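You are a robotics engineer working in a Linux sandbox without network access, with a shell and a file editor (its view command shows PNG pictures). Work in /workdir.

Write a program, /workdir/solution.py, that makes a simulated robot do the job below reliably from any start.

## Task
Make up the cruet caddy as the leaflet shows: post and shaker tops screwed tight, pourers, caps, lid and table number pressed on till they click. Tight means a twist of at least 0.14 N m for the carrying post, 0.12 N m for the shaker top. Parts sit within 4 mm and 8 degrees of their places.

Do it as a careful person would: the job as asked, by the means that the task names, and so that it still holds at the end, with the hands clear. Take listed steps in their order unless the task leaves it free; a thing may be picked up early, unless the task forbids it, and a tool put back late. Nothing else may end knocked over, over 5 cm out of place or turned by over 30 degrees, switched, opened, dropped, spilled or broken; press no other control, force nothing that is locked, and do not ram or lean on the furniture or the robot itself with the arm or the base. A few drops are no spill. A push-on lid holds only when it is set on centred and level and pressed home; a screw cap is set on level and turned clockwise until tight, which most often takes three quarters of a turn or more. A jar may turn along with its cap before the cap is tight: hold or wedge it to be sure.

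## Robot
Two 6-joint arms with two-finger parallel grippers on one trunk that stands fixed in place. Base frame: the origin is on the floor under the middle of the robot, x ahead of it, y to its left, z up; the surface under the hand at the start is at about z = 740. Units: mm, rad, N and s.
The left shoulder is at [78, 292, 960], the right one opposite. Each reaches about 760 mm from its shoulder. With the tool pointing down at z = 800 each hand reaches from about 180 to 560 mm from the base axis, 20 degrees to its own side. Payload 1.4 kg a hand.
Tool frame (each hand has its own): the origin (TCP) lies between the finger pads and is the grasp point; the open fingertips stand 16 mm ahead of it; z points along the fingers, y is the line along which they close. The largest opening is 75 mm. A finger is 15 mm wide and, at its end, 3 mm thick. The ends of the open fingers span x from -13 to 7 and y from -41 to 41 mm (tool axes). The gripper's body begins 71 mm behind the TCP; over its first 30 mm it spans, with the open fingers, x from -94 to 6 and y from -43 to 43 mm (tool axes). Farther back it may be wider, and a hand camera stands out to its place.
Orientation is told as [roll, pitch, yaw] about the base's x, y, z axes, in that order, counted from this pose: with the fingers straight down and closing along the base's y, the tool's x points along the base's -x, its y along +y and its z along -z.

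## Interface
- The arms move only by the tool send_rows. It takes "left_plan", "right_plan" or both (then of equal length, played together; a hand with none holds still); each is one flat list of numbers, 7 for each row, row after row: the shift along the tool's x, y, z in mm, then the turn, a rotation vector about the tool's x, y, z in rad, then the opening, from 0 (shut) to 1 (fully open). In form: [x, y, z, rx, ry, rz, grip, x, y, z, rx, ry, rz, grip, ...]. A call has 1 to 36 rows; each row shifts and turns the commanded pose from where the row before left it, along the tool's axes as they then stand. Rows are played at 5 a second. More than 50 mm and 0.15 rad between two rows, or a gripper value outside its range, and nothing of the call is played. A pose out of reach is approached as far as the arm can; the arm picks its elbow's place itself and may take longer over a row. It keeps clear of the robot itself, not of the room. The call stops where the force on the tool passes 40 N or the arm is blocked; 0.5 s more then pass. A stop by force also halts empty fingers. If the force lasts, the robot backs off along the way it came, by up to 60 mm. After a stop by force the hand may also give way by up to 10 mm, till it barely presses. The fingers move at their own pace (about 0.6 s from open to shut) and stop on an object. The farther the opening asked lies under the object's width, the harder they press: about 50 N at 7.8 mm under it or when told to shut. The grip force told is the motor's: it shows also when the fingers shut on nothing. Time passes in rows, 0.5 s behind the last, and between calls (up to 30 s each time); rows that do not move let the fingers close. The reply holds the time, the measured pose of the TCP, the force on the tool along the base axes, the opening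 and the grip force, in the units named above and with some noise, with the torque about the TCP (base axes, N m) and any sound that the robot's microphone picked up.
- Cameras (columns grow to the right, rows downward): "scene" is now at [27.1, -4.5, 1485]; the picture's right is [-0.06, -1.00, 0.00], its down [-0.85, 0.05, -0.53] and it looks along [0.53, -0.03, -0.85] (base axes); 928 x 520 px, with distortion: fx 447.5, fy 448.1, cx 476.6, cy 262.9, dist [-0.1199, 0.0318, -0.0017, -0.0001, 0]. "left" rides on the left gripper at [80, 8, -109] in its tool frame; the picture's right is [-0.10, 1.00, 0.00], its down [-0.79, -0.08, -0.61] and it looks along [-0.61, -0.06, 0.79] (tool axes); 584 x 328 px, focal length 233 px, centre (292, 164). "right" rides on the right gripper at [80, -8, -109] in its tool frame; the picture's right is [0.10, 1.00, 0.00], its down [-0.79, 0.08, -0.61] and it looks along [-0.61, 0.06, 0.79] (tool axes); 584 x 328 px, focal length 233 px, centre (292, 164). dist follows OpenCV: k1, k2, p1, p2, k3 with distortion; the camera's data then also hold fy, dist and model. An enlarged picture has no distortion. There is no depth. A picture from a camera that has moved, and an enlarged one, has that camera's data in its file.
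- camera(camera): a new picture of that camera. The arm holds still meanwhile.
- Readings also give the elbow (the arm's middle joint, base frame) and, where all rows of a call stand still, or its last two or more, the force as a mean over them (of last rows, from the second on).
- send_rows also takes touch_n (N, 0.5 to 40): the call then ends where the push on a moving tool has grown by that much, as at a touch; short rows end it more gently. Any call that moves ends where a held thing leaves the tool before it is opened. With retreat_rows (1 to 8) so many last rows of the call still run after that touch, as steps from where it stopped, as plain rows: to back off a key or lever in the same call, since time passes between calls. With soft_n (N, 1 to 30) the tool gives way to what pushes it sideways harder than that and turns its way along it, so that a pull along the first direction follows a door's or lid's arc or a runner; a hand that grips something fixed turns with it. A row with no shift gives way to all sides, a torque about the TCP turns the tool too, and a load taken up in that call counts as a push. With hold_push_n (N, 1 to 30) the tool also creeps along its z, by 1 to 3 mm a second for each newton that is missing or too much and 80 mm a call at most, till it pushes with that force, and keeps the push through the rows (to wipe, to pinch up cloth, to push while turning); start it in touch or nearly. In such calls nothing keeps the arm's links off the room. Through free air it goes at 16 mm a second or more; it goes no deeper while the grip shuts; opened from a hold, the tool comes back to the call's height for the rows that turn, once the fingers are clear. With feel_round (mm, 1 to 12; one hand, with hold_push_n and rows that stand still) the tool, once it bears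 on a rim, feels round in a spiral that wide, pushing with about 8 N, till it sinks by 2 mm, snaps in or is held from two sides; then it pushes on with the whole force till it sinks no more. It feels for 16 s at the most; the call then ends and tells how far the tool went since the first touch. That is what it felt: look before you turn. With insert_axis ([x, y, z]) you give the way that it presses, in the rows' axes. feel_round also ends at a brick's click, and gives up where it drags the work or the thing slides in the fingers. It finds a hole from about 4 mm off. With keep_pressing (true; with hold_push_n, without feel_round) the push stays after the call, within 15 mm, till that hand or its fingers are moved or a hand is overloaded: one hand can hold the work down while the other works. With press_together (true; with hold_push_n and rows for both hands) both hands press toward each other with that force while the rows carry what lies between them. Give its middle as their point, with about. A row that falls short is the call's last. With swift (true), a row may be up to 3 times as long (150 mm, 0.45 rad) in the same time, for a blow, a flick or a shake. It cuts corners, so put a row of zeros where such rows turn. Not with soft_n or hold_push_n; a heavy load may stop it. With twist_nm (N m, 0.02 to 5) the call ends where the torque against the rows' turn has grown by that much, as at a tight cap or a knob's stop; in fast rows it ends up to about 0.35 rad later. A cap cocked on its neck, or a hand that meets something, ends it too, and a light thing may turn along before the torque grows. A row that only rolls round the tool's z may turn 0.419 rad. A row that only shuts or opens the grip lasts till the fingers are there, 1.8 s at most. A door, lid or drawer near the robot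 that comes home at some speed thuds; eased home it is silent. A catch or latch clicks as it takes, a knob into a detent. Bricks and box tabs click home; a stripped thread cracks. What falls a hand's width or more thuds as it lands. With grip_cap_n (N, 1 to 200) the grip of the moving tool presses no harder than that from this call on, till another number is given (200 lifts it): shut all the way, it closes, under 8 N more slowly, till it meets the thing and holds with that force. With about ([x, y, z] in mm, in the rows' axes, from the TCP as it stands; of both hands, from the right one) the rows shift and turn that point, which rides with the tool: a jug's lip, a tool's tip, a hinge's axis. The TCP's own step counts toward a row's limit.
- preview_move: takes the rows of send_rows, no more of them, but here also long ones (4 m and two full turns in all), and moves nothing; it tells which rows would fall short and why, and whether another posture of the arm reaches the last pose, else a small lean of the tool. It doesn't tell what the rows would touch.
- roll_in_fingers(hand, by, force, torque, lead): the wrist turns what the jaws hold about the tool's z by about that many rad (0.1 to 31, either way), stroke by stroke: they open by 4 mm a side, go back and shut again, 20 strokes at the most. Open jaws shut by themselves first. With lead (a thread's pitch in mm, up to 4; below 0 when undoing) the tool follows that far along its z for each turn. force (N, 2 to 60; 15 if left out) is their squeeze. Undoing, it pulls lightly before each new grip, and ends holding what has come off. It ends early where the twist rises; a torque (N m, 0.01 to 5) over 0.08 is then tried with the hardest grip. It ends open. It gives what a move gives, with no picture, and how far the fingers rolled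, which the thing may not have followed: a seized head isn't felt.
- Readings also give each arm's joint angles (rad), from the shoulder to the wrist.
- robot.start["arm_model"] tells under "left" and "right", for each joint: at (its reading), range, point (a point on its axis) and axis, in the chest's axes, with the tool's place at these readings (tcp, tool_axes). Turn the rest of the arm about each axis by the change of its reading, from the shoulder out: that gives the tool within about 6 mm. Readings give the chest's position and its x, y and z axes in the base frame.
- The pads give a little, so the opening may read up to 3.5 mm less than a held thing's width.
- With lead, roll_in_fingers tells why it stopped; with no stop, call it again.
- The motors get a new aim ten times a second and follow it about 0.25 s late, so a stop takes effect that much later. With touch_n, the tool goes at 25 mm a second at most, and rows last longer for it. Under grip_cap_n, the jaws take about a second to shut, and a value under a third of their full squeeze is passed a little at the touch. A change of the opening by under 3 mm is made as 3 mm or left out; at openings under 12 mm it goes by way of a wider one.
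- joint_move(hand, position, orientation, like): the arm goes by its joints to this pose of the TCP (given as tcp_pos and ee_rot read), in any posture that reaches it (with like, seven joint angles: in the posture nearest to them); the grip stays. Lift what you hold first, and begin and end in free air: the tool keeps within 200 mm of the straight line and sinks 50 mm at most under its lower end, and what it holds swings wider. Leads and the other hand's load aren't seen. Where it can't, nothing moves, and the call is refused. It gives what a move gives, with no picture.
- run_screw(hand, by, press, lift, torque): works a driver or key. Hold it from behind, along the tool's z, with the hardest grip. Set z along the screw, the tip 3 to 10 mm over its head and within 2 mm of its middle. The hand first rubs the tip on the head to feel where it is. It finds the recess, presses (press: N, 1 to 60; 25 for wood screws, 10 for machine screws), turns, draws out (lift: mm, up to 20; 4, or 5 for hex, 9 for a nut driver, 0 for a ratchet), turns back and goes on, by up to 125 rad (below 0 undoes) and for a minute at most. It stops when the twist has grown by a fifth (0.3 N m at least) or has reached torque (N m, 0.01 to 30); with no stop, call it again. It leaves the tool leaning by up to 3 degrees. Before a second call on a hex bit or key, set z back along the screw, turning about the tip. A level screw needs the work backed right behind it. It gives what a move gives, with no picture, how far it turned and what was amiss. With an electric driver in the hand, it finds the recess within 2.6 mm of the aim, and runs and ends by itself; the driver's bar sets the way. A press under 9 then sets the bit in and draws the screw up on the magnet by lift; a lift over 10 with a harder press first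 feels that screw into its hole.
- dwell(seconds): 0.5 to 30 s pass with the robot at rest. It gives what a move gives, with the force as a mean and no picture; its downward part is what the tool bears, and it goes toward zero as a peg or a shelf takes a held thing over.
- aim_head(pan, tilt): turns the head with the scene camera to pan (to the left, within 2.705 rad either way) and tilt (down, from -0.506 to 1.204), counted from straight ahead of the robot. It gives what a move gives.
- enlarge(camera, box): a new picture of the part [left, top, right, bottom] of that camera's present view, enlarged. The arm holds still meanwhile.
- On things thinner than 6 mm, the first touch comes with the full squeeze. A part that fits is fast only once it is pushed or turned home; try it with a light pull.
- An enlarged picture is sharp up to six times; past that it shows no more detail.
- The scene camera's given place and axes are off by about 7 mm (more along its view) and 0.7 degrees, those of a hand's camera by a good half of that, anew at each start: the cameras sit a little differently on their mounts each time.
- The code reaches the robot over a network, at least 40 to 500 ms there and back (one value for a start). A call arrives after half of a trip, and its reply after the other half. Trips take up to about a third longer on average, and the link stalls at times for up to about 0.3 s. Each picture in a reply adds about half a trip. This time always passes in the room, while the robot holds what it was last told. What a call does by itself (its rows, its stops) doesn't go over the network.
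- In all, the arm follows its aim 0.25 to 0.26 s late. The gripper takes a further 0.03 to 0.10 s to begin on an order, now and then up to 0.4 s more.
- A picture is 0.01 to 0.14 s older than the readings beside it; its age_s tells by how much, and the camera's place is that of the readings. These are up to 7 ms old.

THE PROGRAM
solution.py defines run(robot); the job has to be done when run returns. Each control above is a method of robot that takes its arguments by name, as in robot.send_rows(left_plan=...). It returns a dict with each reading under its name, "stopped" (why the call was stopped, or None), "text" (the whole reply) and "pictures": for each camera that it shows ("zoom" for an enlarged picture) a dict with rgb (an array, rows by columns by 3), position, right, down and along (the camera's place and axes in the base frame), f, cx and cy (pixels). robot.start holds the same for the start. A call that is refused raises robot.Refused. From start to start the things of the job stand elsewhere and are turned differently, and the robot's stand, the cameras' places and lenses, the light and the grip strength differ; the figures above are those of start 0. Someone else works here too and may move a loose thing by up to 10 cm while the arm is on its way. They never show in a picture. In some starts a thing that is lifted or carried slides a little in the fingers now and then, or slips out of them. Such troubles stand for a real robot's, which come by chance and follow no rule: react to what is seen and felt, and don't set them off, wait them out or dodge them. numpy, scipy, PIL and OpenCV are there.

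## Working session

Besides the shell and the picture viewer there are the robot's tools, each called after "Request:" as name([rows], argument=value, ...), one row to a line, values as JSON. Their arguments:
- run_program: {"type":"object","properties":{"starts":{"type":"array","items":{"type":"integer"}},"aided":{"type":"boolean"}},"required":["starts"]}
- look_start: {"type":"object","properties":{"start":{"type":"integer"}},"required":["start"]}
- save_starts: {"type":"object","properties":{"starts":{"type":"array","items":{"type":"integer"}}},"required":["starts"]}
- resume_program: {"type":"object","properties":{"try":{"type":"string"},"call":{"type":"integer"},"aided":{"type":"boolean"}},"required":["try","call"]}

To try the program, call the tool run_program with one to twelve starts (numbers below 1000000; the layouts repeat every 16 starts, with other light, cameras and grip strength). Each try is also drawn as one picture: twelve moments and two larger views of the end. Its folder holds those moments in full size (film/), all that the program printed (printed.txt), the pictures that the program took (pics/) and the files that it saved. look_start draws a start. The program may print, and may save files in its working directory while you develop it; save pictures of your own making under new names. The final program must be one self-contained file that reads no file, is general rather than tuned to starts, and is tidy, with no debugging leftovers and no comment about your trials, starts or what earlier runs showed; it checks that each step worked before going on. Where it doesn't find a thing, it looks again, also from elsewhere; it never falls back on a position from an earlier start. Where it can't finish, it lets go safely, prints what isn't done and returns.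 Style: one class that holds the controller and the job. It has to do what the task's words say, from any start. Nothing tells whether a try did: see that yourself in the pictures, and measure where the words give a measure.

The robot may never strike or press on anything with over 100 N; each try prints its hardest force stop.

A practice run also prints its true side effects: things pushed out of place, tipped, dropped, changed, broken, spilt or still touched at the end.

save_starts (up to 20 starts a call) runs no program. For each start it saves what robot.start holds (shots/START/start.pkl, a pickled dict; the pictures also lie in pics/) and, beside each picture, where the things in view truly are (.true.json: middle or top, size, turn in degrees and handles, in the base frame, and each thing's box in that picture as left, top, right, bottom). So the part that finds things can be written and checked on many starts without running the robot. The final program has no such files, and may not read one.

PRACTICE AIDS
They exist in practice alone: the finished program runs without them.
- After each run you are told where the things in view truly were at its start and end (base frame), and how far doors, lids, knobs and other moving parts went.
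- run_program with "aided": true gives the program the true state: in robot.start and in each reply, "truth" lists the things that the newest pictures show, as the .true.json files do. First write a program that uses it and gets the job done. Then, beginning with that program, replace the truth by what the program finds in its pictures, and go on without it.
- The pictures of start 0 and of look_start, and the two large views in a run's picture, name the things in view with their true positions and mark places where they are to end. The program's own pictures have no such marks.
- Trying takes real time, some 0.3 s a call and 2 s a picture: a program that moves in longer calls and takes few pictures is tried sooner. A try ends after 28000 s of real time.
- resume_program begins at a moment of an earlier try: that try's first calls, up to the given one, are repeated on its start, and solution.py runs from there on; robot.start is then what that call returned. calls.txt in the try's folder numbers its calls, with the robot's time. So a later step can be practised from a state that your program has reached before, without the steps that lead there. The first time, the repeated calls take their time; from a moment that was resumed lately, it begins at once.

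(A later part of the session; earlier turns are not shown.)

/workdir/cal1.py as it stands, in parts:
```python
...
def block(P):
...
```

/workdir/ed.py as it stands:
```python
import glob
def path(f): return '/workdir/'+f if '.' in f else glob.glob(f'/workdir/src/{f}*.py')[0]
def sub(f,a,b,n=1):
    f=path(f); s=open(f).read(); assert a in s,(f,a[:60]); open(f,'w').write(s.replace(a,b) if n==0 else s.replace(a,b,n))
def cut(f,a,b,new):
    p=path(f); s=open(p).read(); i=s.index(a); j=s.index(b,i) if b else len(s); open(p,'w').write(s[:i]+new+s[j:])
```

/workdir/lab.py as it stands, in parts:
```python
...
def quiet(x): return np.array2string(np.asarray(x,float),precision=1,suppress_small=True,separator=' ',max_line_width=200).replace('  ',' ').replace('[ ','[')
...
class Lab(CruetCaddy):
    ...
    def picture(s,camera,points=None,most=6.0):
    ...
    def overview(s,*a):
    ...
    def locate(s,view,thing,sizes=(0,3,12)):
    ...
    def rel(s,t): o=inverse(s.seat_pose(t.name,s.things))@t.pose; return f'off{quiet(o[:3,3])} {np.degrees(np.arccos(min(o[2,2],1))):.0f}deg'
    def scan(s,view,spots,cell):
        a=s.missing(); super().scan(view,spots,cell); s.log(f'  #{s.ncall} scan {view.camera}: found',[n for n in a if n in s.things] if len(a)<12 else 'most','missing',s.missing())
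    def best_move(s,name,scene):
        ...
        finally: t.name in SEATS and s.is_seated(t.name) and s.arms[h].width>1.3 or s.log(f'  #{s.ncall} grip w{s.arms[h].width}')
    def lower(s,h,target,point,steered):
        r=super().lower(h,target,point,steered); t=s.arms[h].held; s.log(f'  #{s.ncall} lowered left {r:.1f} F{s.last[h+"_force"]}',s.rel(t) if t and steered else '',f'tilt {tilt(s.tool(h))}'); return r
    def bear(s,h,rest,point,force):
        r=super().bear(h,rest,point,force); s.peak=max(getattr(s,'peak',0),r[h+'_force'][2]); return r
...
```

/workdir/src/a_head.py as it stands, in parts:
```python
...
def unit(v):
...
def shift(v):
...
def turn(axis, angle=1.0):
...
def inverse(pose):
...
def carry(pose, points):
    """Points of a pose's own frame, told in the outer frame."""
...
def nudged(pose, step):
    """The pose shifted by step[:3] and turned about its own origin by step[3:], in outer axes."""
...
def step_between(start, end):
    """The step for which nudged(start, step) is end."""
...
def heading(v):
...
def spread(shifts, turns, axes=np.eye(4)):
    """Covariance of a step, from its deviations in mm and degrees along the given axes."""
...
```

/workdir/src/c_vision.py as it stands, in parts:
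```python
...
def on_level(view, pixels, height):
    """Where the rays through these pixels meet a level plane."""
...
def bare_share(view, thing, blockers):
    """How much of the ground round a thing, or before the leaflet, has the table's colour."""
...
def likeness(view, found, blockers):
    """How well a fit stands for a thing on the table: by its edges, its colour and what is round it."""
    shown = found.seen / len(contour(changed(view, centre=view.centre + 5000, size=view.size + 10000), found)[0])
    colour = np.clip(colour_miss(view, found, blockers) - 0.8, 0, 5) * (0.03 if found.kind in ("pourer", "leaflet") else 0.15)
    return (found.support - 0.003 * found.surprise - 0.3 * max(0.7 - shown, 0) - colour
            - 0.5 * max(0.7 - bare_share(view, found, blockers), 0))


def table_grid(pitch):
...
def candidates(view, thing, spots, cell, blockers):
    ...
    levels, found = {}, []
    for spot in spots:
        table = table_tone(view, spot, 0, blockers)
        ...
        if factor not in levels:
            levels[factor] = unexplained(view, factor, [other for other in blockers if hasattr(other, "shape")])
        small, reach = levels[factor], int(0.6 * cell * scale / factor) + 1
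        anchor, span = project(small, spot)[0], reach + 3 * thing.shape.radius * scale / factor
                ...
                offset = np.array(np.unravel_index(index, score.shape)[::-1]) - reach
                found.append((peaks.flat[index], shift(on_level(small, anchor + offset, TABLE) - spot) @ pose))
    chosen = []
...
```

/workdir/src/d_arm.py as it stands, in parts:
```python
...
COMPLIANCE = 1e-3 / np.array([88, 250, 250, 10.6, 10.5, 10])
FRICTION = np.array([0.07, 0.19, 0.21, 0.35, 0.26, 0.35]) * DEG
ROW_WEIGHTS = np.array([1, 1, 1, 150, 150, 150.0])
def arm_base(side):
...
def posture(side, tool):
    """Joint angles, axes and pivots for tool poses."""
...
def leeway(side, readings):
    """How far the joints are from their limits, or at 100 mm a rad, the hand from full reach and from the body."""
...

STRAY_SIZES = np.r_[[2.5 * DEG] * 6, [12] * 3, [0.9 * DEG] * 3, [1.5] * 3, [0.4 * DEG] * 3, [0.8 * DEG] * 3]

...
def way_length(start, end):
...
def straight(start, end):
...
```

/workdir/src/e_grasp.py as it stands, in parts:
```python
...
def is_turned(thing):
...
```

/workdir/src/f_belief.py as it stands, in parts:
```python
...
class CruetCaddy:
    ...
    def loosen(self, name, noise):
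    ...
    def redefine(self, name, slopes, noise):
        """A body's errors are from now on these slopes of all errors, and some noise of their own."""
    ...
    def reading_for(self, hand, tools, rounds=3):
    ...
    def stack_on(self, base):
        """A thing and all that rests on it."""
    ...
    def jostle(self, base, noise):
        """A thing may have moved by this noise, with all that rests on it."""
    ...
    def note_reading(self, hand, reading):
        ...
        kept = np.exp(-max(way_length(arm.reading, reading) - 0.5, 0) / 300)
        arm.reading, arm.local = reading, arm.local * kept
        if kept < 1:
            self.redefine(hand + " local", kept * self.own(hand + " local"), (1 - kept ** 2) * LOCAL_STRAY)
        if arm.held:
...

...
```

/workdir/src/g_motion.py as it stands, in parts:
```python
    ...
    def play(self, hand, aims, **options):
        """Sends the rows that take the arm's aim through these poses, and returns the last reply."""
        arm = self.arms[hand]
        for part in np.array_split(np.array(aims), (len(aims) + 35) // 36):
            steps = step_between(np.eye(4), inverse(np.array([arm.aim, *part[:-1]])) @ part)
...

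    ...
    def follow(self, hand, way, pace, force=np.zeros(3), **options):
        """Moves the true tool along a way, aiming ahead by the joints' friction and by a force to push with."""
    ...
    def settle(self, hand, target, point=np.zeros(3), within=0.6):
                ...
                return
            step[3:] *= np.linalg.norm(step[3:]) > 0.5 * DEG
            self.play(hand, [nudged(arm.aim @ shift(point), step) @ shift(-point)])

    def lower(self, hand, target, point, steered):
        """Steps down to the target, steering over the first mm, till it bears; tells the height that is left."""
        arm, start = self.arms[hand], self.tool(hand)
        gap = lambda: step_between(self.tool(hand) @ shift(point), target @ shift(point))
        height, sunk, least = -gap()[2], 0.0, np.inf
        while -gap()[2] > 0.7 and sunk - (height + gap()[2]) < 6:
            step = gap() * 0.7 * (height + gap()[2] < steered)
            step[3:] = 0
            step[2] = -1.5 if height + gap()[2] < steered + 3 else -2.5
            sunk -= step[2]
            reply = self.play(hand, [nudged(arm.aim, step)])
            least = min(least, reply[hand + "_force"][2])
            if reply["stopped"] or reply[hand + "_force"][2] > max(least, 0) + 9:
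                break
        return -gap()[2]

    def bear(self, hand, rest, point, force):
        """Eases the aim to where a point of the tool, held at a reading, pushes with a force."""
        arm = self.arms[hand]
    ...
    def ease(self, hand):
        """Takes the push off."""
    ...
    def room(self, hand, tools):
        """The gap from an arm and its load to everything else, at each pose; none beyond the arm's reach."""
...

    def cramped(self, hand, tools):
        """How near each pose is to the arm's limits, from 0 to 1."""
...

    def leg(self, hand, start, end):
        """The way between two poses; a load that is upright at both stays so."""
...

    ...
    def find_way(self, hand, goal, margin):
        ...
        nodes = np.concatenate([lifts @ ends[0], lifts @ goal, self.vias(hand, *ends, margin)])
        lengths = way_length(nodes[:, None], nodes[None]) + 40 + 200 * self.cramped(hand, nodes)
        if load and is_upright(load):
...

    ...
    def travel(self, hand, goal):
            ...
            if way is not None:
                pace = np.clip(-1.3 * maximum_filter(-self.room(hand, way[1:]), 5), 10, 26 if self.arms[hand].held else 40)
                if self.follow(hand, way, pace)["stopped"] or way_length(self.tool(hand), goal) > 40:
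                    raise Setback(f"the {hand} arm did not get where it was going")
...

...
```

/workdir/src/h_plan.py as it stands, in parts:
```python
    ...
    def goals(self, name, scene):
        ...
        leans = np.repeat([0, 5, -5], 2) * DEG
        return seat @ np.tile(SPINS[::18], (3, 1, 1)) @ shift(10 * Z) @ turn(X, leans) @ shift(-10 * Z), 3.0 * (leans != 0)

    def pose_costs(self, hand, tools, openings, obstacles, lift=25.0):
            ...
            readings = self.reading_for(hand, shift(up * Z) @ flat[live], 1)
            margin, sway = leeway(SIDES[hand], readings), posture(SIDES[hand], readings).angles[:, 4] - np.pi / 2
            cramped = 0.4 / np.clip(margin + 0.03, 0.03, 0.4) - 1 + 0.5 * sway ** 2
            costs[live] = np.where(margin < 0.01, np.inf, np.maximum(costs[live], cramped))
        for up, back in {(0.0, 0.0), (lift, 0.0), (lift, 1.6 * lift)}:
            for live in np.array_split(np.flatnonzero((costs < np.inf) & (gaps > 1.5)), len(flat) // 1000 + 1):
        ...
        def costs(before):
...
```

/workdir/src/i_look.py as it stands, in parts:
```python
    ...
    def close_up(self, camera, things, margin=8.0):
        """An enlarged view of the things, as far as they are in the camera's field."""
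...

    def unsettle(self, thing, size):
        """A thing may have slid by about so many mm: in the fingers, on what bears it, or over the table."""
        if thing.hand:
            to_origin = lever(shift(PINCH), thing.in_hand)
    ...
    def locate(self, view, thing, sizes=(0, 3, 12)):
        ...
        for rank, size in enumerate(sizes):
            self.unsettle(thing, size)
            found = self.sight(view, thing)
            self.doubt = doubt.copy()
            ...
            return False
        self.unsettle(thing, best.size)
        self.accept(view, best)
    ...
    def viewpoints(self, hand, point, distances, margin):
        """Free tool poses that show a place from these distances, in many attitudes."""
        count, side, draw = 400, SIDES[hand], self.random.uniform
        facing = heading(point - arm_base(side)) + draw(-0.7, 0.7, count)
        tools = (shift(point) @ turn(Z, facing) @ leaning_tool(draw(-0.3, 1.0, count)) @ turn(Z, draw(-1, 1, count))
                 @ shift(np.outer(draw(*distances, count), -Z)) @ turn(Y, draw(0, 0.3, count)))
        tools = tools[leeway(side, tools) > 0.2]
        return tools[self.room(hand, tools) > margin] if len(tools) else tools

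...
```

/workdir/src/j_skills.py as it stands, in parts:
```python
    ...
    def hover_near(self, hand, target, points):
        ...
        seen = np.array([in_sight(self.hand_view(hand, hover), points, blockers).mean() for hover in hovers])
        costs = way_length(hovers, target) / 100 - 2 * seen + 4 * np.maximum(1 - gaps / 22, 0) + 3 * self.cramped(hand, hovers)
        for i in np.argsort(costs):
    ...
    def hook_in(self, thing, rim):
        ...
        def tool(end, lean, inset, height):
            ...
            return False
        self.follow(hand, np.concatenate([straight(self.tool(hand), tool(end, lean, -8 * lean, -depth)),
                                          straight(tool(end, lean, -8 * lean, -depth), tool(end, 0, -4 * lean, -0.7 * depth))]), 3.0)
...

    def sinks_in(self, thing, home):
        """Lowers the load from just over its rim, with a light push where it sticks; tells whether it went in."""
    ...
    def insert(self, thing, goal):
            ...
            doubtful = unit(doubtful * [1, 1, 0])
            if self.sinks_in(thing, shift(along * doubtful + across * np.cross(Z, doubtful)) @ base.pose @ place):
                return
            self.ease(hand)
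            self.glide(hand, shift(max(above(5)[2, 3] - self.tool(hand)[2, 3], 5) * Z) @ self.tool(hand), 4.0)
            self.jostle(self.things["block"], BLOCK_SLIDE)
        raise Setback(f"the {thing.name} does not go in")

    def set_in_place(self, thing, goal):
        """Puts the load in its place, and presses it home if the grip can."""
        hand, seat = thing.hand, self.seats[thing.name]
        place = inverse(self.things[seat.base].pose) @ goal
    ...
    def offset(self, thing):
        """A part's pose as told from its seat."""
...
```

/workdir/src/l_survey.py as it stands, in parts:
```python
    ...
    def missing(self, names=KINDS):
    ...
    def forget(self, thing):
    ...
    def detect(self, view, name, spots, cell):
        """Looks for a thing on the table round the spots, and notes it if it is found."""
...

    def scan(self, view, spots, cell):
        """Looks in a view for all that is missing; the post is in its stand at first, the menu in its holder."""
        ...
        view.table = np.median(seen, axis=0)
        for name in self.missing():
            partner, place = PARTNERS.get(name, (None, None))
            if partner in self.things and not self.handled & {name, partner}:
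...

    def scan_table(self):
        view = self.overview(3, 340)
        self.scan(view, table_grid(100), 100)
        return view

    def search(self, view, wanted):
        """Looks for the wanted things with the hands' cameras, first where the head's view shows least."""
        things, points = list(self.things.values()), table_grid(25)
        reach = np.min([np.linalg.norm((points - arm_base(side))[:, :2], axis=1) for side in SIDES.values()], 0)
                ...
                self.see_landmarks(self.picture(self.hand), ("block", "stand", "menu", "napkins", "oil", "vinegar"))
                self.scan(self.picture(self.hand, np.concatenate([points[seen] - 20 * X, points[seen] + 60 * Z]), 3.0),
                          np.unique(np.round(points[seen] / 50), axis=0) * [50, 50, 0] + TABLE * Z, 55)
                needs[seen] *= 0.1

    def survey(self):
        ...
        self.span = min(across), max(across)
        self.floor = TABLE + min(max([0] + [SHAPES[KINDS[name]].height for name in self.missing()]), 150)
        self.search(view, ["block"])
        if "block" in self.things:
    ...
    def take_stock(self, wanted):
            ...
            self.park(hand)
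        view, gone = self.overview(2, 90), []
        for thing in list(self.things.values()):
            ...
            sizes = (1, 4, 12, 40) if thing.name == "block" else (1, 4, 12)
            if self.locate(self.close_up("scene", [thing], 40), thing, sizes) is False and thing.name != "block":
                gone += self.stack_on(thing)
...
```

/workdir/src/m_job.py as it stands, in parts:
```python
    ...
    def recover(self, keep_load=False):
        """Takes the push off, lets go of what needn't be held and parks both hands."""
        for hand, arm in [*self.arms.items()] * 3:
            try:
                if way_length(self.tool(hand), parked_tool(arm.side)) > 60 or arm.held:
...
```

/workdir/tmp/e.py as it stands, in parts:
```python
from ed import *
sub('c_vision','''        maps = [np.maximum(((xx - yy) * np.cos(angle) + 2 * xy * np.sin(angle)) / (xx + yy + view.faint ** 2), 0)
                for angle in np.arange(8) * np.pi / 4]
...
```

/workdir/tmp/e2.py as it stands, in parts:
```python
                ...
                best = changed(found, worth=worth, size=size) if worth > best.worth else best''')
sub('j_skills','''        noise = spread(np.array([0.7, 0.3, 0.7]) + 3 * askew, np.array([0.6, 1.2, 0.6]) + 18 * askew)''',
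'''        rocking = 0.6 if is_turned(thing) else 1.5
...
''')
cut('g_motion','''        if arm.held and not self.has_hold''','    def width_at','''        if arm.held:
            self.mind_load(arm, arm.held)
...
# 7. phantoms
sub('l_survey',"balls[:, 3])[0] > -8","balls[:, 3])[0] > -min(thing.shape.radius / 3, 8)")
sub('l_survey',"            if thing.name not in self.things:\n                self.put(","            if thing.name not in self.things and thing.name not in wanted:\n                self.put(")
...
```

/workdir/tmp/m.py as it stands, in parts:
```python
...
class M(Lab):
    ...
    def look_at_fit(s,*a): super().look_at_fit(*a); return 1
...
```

```bash
cd /workdir
cat > tmp/e3.py <<'EOF'
from ed import *
sub('d_arm','''STRAY_SIZES = np.r_''','''def overstretch(side, readings):
    """How many mm the hand may stray because the elbow is nearly straight."""
    return np.maximum(posture(side, readings).stretch - 497, 0) ** 2 / 40


def awkwardness(side, readings):
    """How little a posture is liked: near a limit, with the wrist swung aside, or overstretched."""
    sway = posture(side, readings).angles[..., 4] - np.pi / 2
    return 0.4 / np.clip(leeway(side, readings) + 0.03, 0.03, 0.4) - 1 + 0.5 * sway ** 2 + 3 * overstretch(side, readings)


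def within_reach(side, aims):
    """The aims, each drawn back toward the shoulder where it would straighten the elbow."""
    arm = posture(side, aims)
    line = unit(arm.pivots[..., 3, :] - arm.pivots[..., 1, :])
    return shift(line * np.minimum(FULL_STRETCH - arm.stretch, 0)[..., None]) @ aims


STRAY_SIZES = np.r_''')
sub('g_motion','np.array_split(np.array(aims), ','np.array_split(within_reach(arm.side, np.array(aims)), ')
cut('g_motion','    def cramped(','    def leg(','''    def unease(self, hand, tools):
        return awkwardness(SIDES[hand], self.reading_for(hand, tools, 2))

''')
sub('g_motion','200 * self.cramped(hand, nodes)','40 * self.unease(hand, nodes)')
sub('j_skills','3 * self.cramped(hand, hovers)','0.6 * self.unease(hand, hovers)')
sub('i_look','''        tools = tools[leeway(side, tools) > 0.2]
''','''        tools = tools[self.unease(hand, tools) < 1.5]
''')
sub('i_look','''count, side, draw = 400, SIDES[hand], self.random.uniform
        facing = heading(point - arm_base(side))''','''count, draw = 400, self.random.uniform
        facing = heading(point - arm_base(SIDES[hand]))''')
cut('h_plan','''            margin, sway = leeway''','''        for up, back in''','''            costs[live] = np.where(leeway(SIDES[hand], readings) < 0.01, np.inf,
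                                   np.maximum(costs[live], awkwardness(SIDES[hand], readings)))
''')
sub('g_motion','''                pace = np.clip(-1.3 * maximum_filter(-self.room(hand, way[1:]), 5), 10, 26 if self.arms[hand].held else 40)
                if self.follow(hand, way, pace)''','''                paces = self.room(hand, way[1:]) / (1.2 + overstretch(SIDES[hand], self.reading_for(hand, way[1:])))
                paces = np.clip(minimum_filter(paces, 5), 8, 26 if self.arms[hand].held else 40)
                if self.follow(hand, way, paces)''')
sub('a_head','maximum_filter\n','maximum_filter, minimum_filter\n')
sub('f_belief','''        arm.reading, arm.local = reading, arm.local * kept
        if kept < 1:
            self.redefine(hand + " local", kept * self.own(hand + " local"), (1 - kept ** 2) * LOCAL_STRAY)''',
'''        strain = np.ptp(overstretch(arm.side, np.array([arm.reading, reading])))
        arm.reading, arm.local = reading, arm.local * kept
        if kept < 1:
            self.redefine(hand + " local", kept * self.own(hand + " local"), (1 - kept ** 2 + strain ** 2) * LOCAL_STRAY)''')
# anti-windup
sub('g_motion','''            step[3:] *= np.linalg.norm(step[3:]) > 0.5 * DEG
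''','''            step[3:] *= np.linalg.norm(step[3:]) > 0.5 * DEG and way_length(arm.reading, arm.aim) < 12
''')
# the hand may be off as well
sub('i_look','''    def unsettle(self, thing, size):
        """A thing may have slid by about so many mm: in the fingers, on what bears it, or over the table."""
''','''    def unsettle(self, thing, size, camera=None):
        """A thing may have slid by about so many mm: in the fingers, on what bears it, or over the table.

        A hand on which its place in a camera's view depends may be a little off as well.
        """
        for hand in ({camera} ^ {thing.hand}) & set(SIDES) if camera else ():
            self.loosen(hand + " local", min(size / 2, 2) ** 2 * LOCAL_STRAY)
''')
sub('i_look','            self.unsettle(thing, size)\n','            self.unsettle(thing, size, view.camera)\n')
sub('i_look','self.unsettle(thing, best.size)','self.unsettle(thing, best.size, view.camera)')
# lowering
cut('g_motion','    def lower(','    def bear(','''    def lower(self, hand, target, point, steered):
        """Steps down to the target, steering over the first mm, till it bears; tells the height that is left."""
        arm = self.arms[hand]
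        gap = lambda: step_between(self.tool(hand) @ shift(point), target @ shift(point))
        height, sunk, least, push = -gap()[2], 0.0, 5.0, 0.0
        while -gap()[2] > 0.7 and sunk - (height + gap()[2]) < 6:
            step = gap() * 0.7 * (height + gap()[2] < steered)
            step[3:] = 0
            step[2] = -1.5 if height + gap()[2] < steered + 3 else -2.5
            sunk -= step[2]
            reply = self.play(hand, [nudged(arm.aim, step)])
            push = reply[hand + "_force"][2]
            least = min(least, push)
            if reply["stopped"] or push > max(least, 0) + 9:
                break
        return FLEX * max(push - 8, 0) - gap()[2]

''')
sub('d_arm','FRICTION = ','FLEX = 0.5\nFRICTION = ')
sub('h_plan','shift(10 * Z) @ turn(X, leans) @ shift(-10 * Z), 3.0','turn(X, leans), 3.0')
cut('j_skills','''        self.follow(hand, np.concatenate([straight(self.tool(hand), tool(end, lean, -8''','    def sinks_in','''        at_end, level = tool(end, lean, -8 * lean, -depth), tool(end, 0, -4 * lean, -0.7 * depth)
        reply = self.follow(hand, np.concatenate([straight(self.tool(hand), at_end), straight(at_end, level)]), 3.0)
        return reply[hand + "_force"][2] < 13

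''')
sub('j_skills','''@ base.pose @ place):
                return
            self.ease(hand)
''','''@ base.pose @ place):
                if is_turned(thing):
                    return
                self.ease(hand)
                self.jostle(base, BLOCK_SLIDE)
                self.look_at_fit(thing, base, cameras, (1, 4, 12))
                if self.offset(thing)[2, 3] < 7:
                    return
            self.ease(hand)
''')
# things on the block, and a block that has gone
sub('c_vision','''shift(on_level(small, anchor + offset, TABLE) - spot)''','''shift(on_level(small, anchor + offset, spot[2]) - spot)''')
sub('c_vision','''    return (found.support - 0.003 * found.surprise - 0.3 * max(0.7 - shown, 0) - colour
            - 0.5 * max(0.7 - bare_share(view, found, blockers), 0))''','''    on_block = carry(found.pose, found.shape.rim)[:, 2].min() > TABLE + BLOCK_TOP / 2
    bare = 0.6 if on_block else bare_share(view, found, blockers)
    return found.support - 0.003 * found.surprise - 0.3 * max(0.7 - shown, 0) - colour - 0.5 * max(0.7 - bare, 0)''')
sub('c_vision','''[other for other in blockers if hasattr(other, "shape")])''','''[other for other in blockers if hasattr(other, "shape")
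                                                        and (other.name != "block" or spot[2] == TABLE)])''')
cut('l_survey','    def search(','        things, points =','''    def scan_block(self, view, names):
        """Looks for parts that may have come to lie on the block."""
        for name in self.missing(names):
            if name in self.handled and "block" in self.things and hasattr(view, "table"):
                spots = np.array(list(product((-90, -30, 30, 90), (-55, 0, 55), (BLOCK_TOP,))))
                self.detect(view, name, carry(self.things["block"].pose, spots), 60)

    def search(self, view, wanted):
        """Looks for the wanted things with the hands' cameras, first where the head's view shows least."""
        heights = [SHAPES[KINDS[name]].height + BLOCK_TOP * (name in self.handled) for name in self.missing()]
        self.floor = TABLE + min(max(heights, default=0), 150)
        self.scan_block(view, wanted)
''')
cut('l_survey','''                self.scan(self.picture(self.hand, np.concatenate''','''                needs[seen] *= 0.1''','''                view = self.picture(self.hand, np.concatenate([points[seen] - 20 * X, points[seen] + 60 * Z]), 3.0)
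                self.scan(view, np.unique(np.round(points[seen] / 50), axis=0) * [50, 50, 0] + TABLE * Z, 55)
                self.scan_block(view, wanted)
''')
sub('l_survey','''        self.floor = TABLE + min(max([0] + [SHAPES[KINDS[name]].height for name in self.missing()]), 150)
''','')
cut('l_survey','''            if self.locate(self.close_up("scene", [thing], 40), thing, sizes)''',None,'''            if self.locate(self.close_up("scene", [thing], 40), thing, sizes) is False:
                gone.update({part.name: part for part in self.stack_on(thing)})
                self.forget(thing)
        if gone or self.missing(wanted):
            view = self.scan_table([name for name in KINDS if name not in gone or not gone[name].base])
            for name, thing in gone.items():
                if thing.base in self.things and name not in self.things:
                    self.put(name, self.things[thing.base].pose @ inverse(gone[thing.base].pose) @ thing.pose,
                             spread(1, 1), thing.base)
                elif name not in self.things and name not in wanted:
                    self.put(name, thing.pose, spread([5, 5, 0.1], [0.05, 0.05, 5]))
            self.search(view, wanted)
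            self.floor = TABLE

''')
sub('l_survey','self.overview(2, 90), []','self.overview(2, 90), {}')
sub('l_survey','def scan(self, view, spots, cell):','def scan(self, view, spots, cell, names=KINDS):')
sub('l_survey','        for name in self.missing():\n            partner','        for name in self.missing(names):\n            partner')
sub('l_survey','def scan_table(self):','def scan_table(self, names=KINDS):')
sub('l_survey','self.scan(view, table_grid(100), 100)','self.scan(view, table_grid(100), 100, names)')
sub('lab.py','def scan(s,view,spots,cell):\n        a=s.missing(); super().scan(view,spots,cell)','def scan(s,view,spots,cell,names=KINDS):\n        a=s.missing(); super().scan(view,spots,cell,names)')
sub('m_job','''parks both hands."""
''','''parks both hands."""
        self.floor = TABLE
''')
EOF
./py tmp/e3.py; sed -n '/def take_stock/,$p' src/l_survey.py; sed -n '/def search/,/def survey/p' src/l_survey.py | tail -22
```

```text
    def take_stock(self, wanted):
        """With the hands parked, checks where the loose things are, and looks for any that are gone."""
        for hand in SIDES:
            self.park(hand)
        view, gone = self.overview(2, 90), {}
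        for thing in list(self.things.values()):
            if thing.name not in self.things or thing.hand or thing.name in SEATS and self.is_seated(thing.name):
                continue
            found = self.sight(view, thing)
            if found and found.support > 0.6 and found.surprise < 12 and thing.name not in wanted:
                continue
            sizes = (1, 4, 12, 40) if thing.name == "block" else (1, 4, 12)
            if self.locate(self.close_up("scene", [thing], 40), thing, sizes) is False:
                gone.update({part.name: part for part in self.stack_on(thing)})
                self.forget(thing)
        if gone or self.missing(wanted):
            view = self.scan_table([name for name in KINDS if name not in gone or not gone[name].base])
            for name, thing in gone.items():
                if thing.base in self.things and name not in self.things:
                    self.put(name, self.things[thing.base].pose @ inverse(gone[thing.base].pose) @ thing.pose,
                             spread(1, 1), thing.base)
                elif name not in self.things and name not in wanted:
                    self.put(name, thing.pose, spread([5, 5, 0.1], [0.05, 0.05, 5]))
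            self.search(view, wanted)
            self.floor = TABLE

        self.scan_block(view, wanted)
        things, points = list(self.things.values()), table_grid(25)
        reach = np.min([np.linalg.norm((points - arm_base(side))[:, :2], axis=1) for side in SIDES.values()], 0)
        points = points[(reach < 740) & (gap_to(things, points[:, None] + 8 * Z, 0.0) > 3)
                        & (np.abs(points[:, 1] - np.mean(self.span)) < np.ptp(self.span) / 2 + 120)
                        & in_sight(view, points, [thing for thing in things if thing.name == "leaflet"])]
        needs = np.where(in_sight(view, points + 8 * Z, self.blockers(view)), 0.1, 1.0)
        neighbours = np.linalg.norm(points[:, None] - points, axis=-1) < 110
        for _ in range(24):
            if not self.missing(wanted):
                break
            near = np.flatnonzero(neighbours[(neighbours @ needs).argmax()])
            seen = near[self.go_to_see(points[near] + 8 * Z, needs[near], (110, 330))]
            needs[near] *= 0.6
            if len(seen):
                self.see_landmarks(self.picture(self.hand), ("block", "stand", "menu", "napkins", "oil", "vinegar"))
                view = self.picture(self.hand, np.concatenate([points[seen] - 20 * X, points[seen] + 60 * Z]), 3.0)
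                self.scan(view, np.unique(np.round(points[seen] / 50), axis=0) * [50, 50, 0] + TABLE * Z, 55)
                self.scan_block(view, wanted)
                needs[seen] *= 0.1

    def survey(self):
```

```bash
cd /workdir && ls && wc -l src/*.py
```

```text
__pycache__
bak
cal1.py
cal2.py
dev.py
dev_solution.py
ed.py
feas.py
kin0.py
lab.py
lay.py
lg.sh
lib.py
map.py
mock.py
mode.sh
mont.py
pics
py
rect.py
rect2.py
rect3.py
refine.py
res.sh
runs
shots
show.py
side.py
slides.py
solution.py
src
start0
tmp
why.py
   100 src/a_head.py
    68 src/b_shapes.py
    83 src/b_table.py
   415 src/c_vision.py
   277 src/d_arm.py
   100 src/e_grasp.py
   221 src/f_belief.py
   214 src/g_motion.py
   195 src/h_plan.py
   114 src/i_look.py
   283 src/j_skills.py
    67 src/k_screw.py
   130 src/l_survey.py
   105 src/m_job.py
     2 src/z_run.py
  2374 total
```

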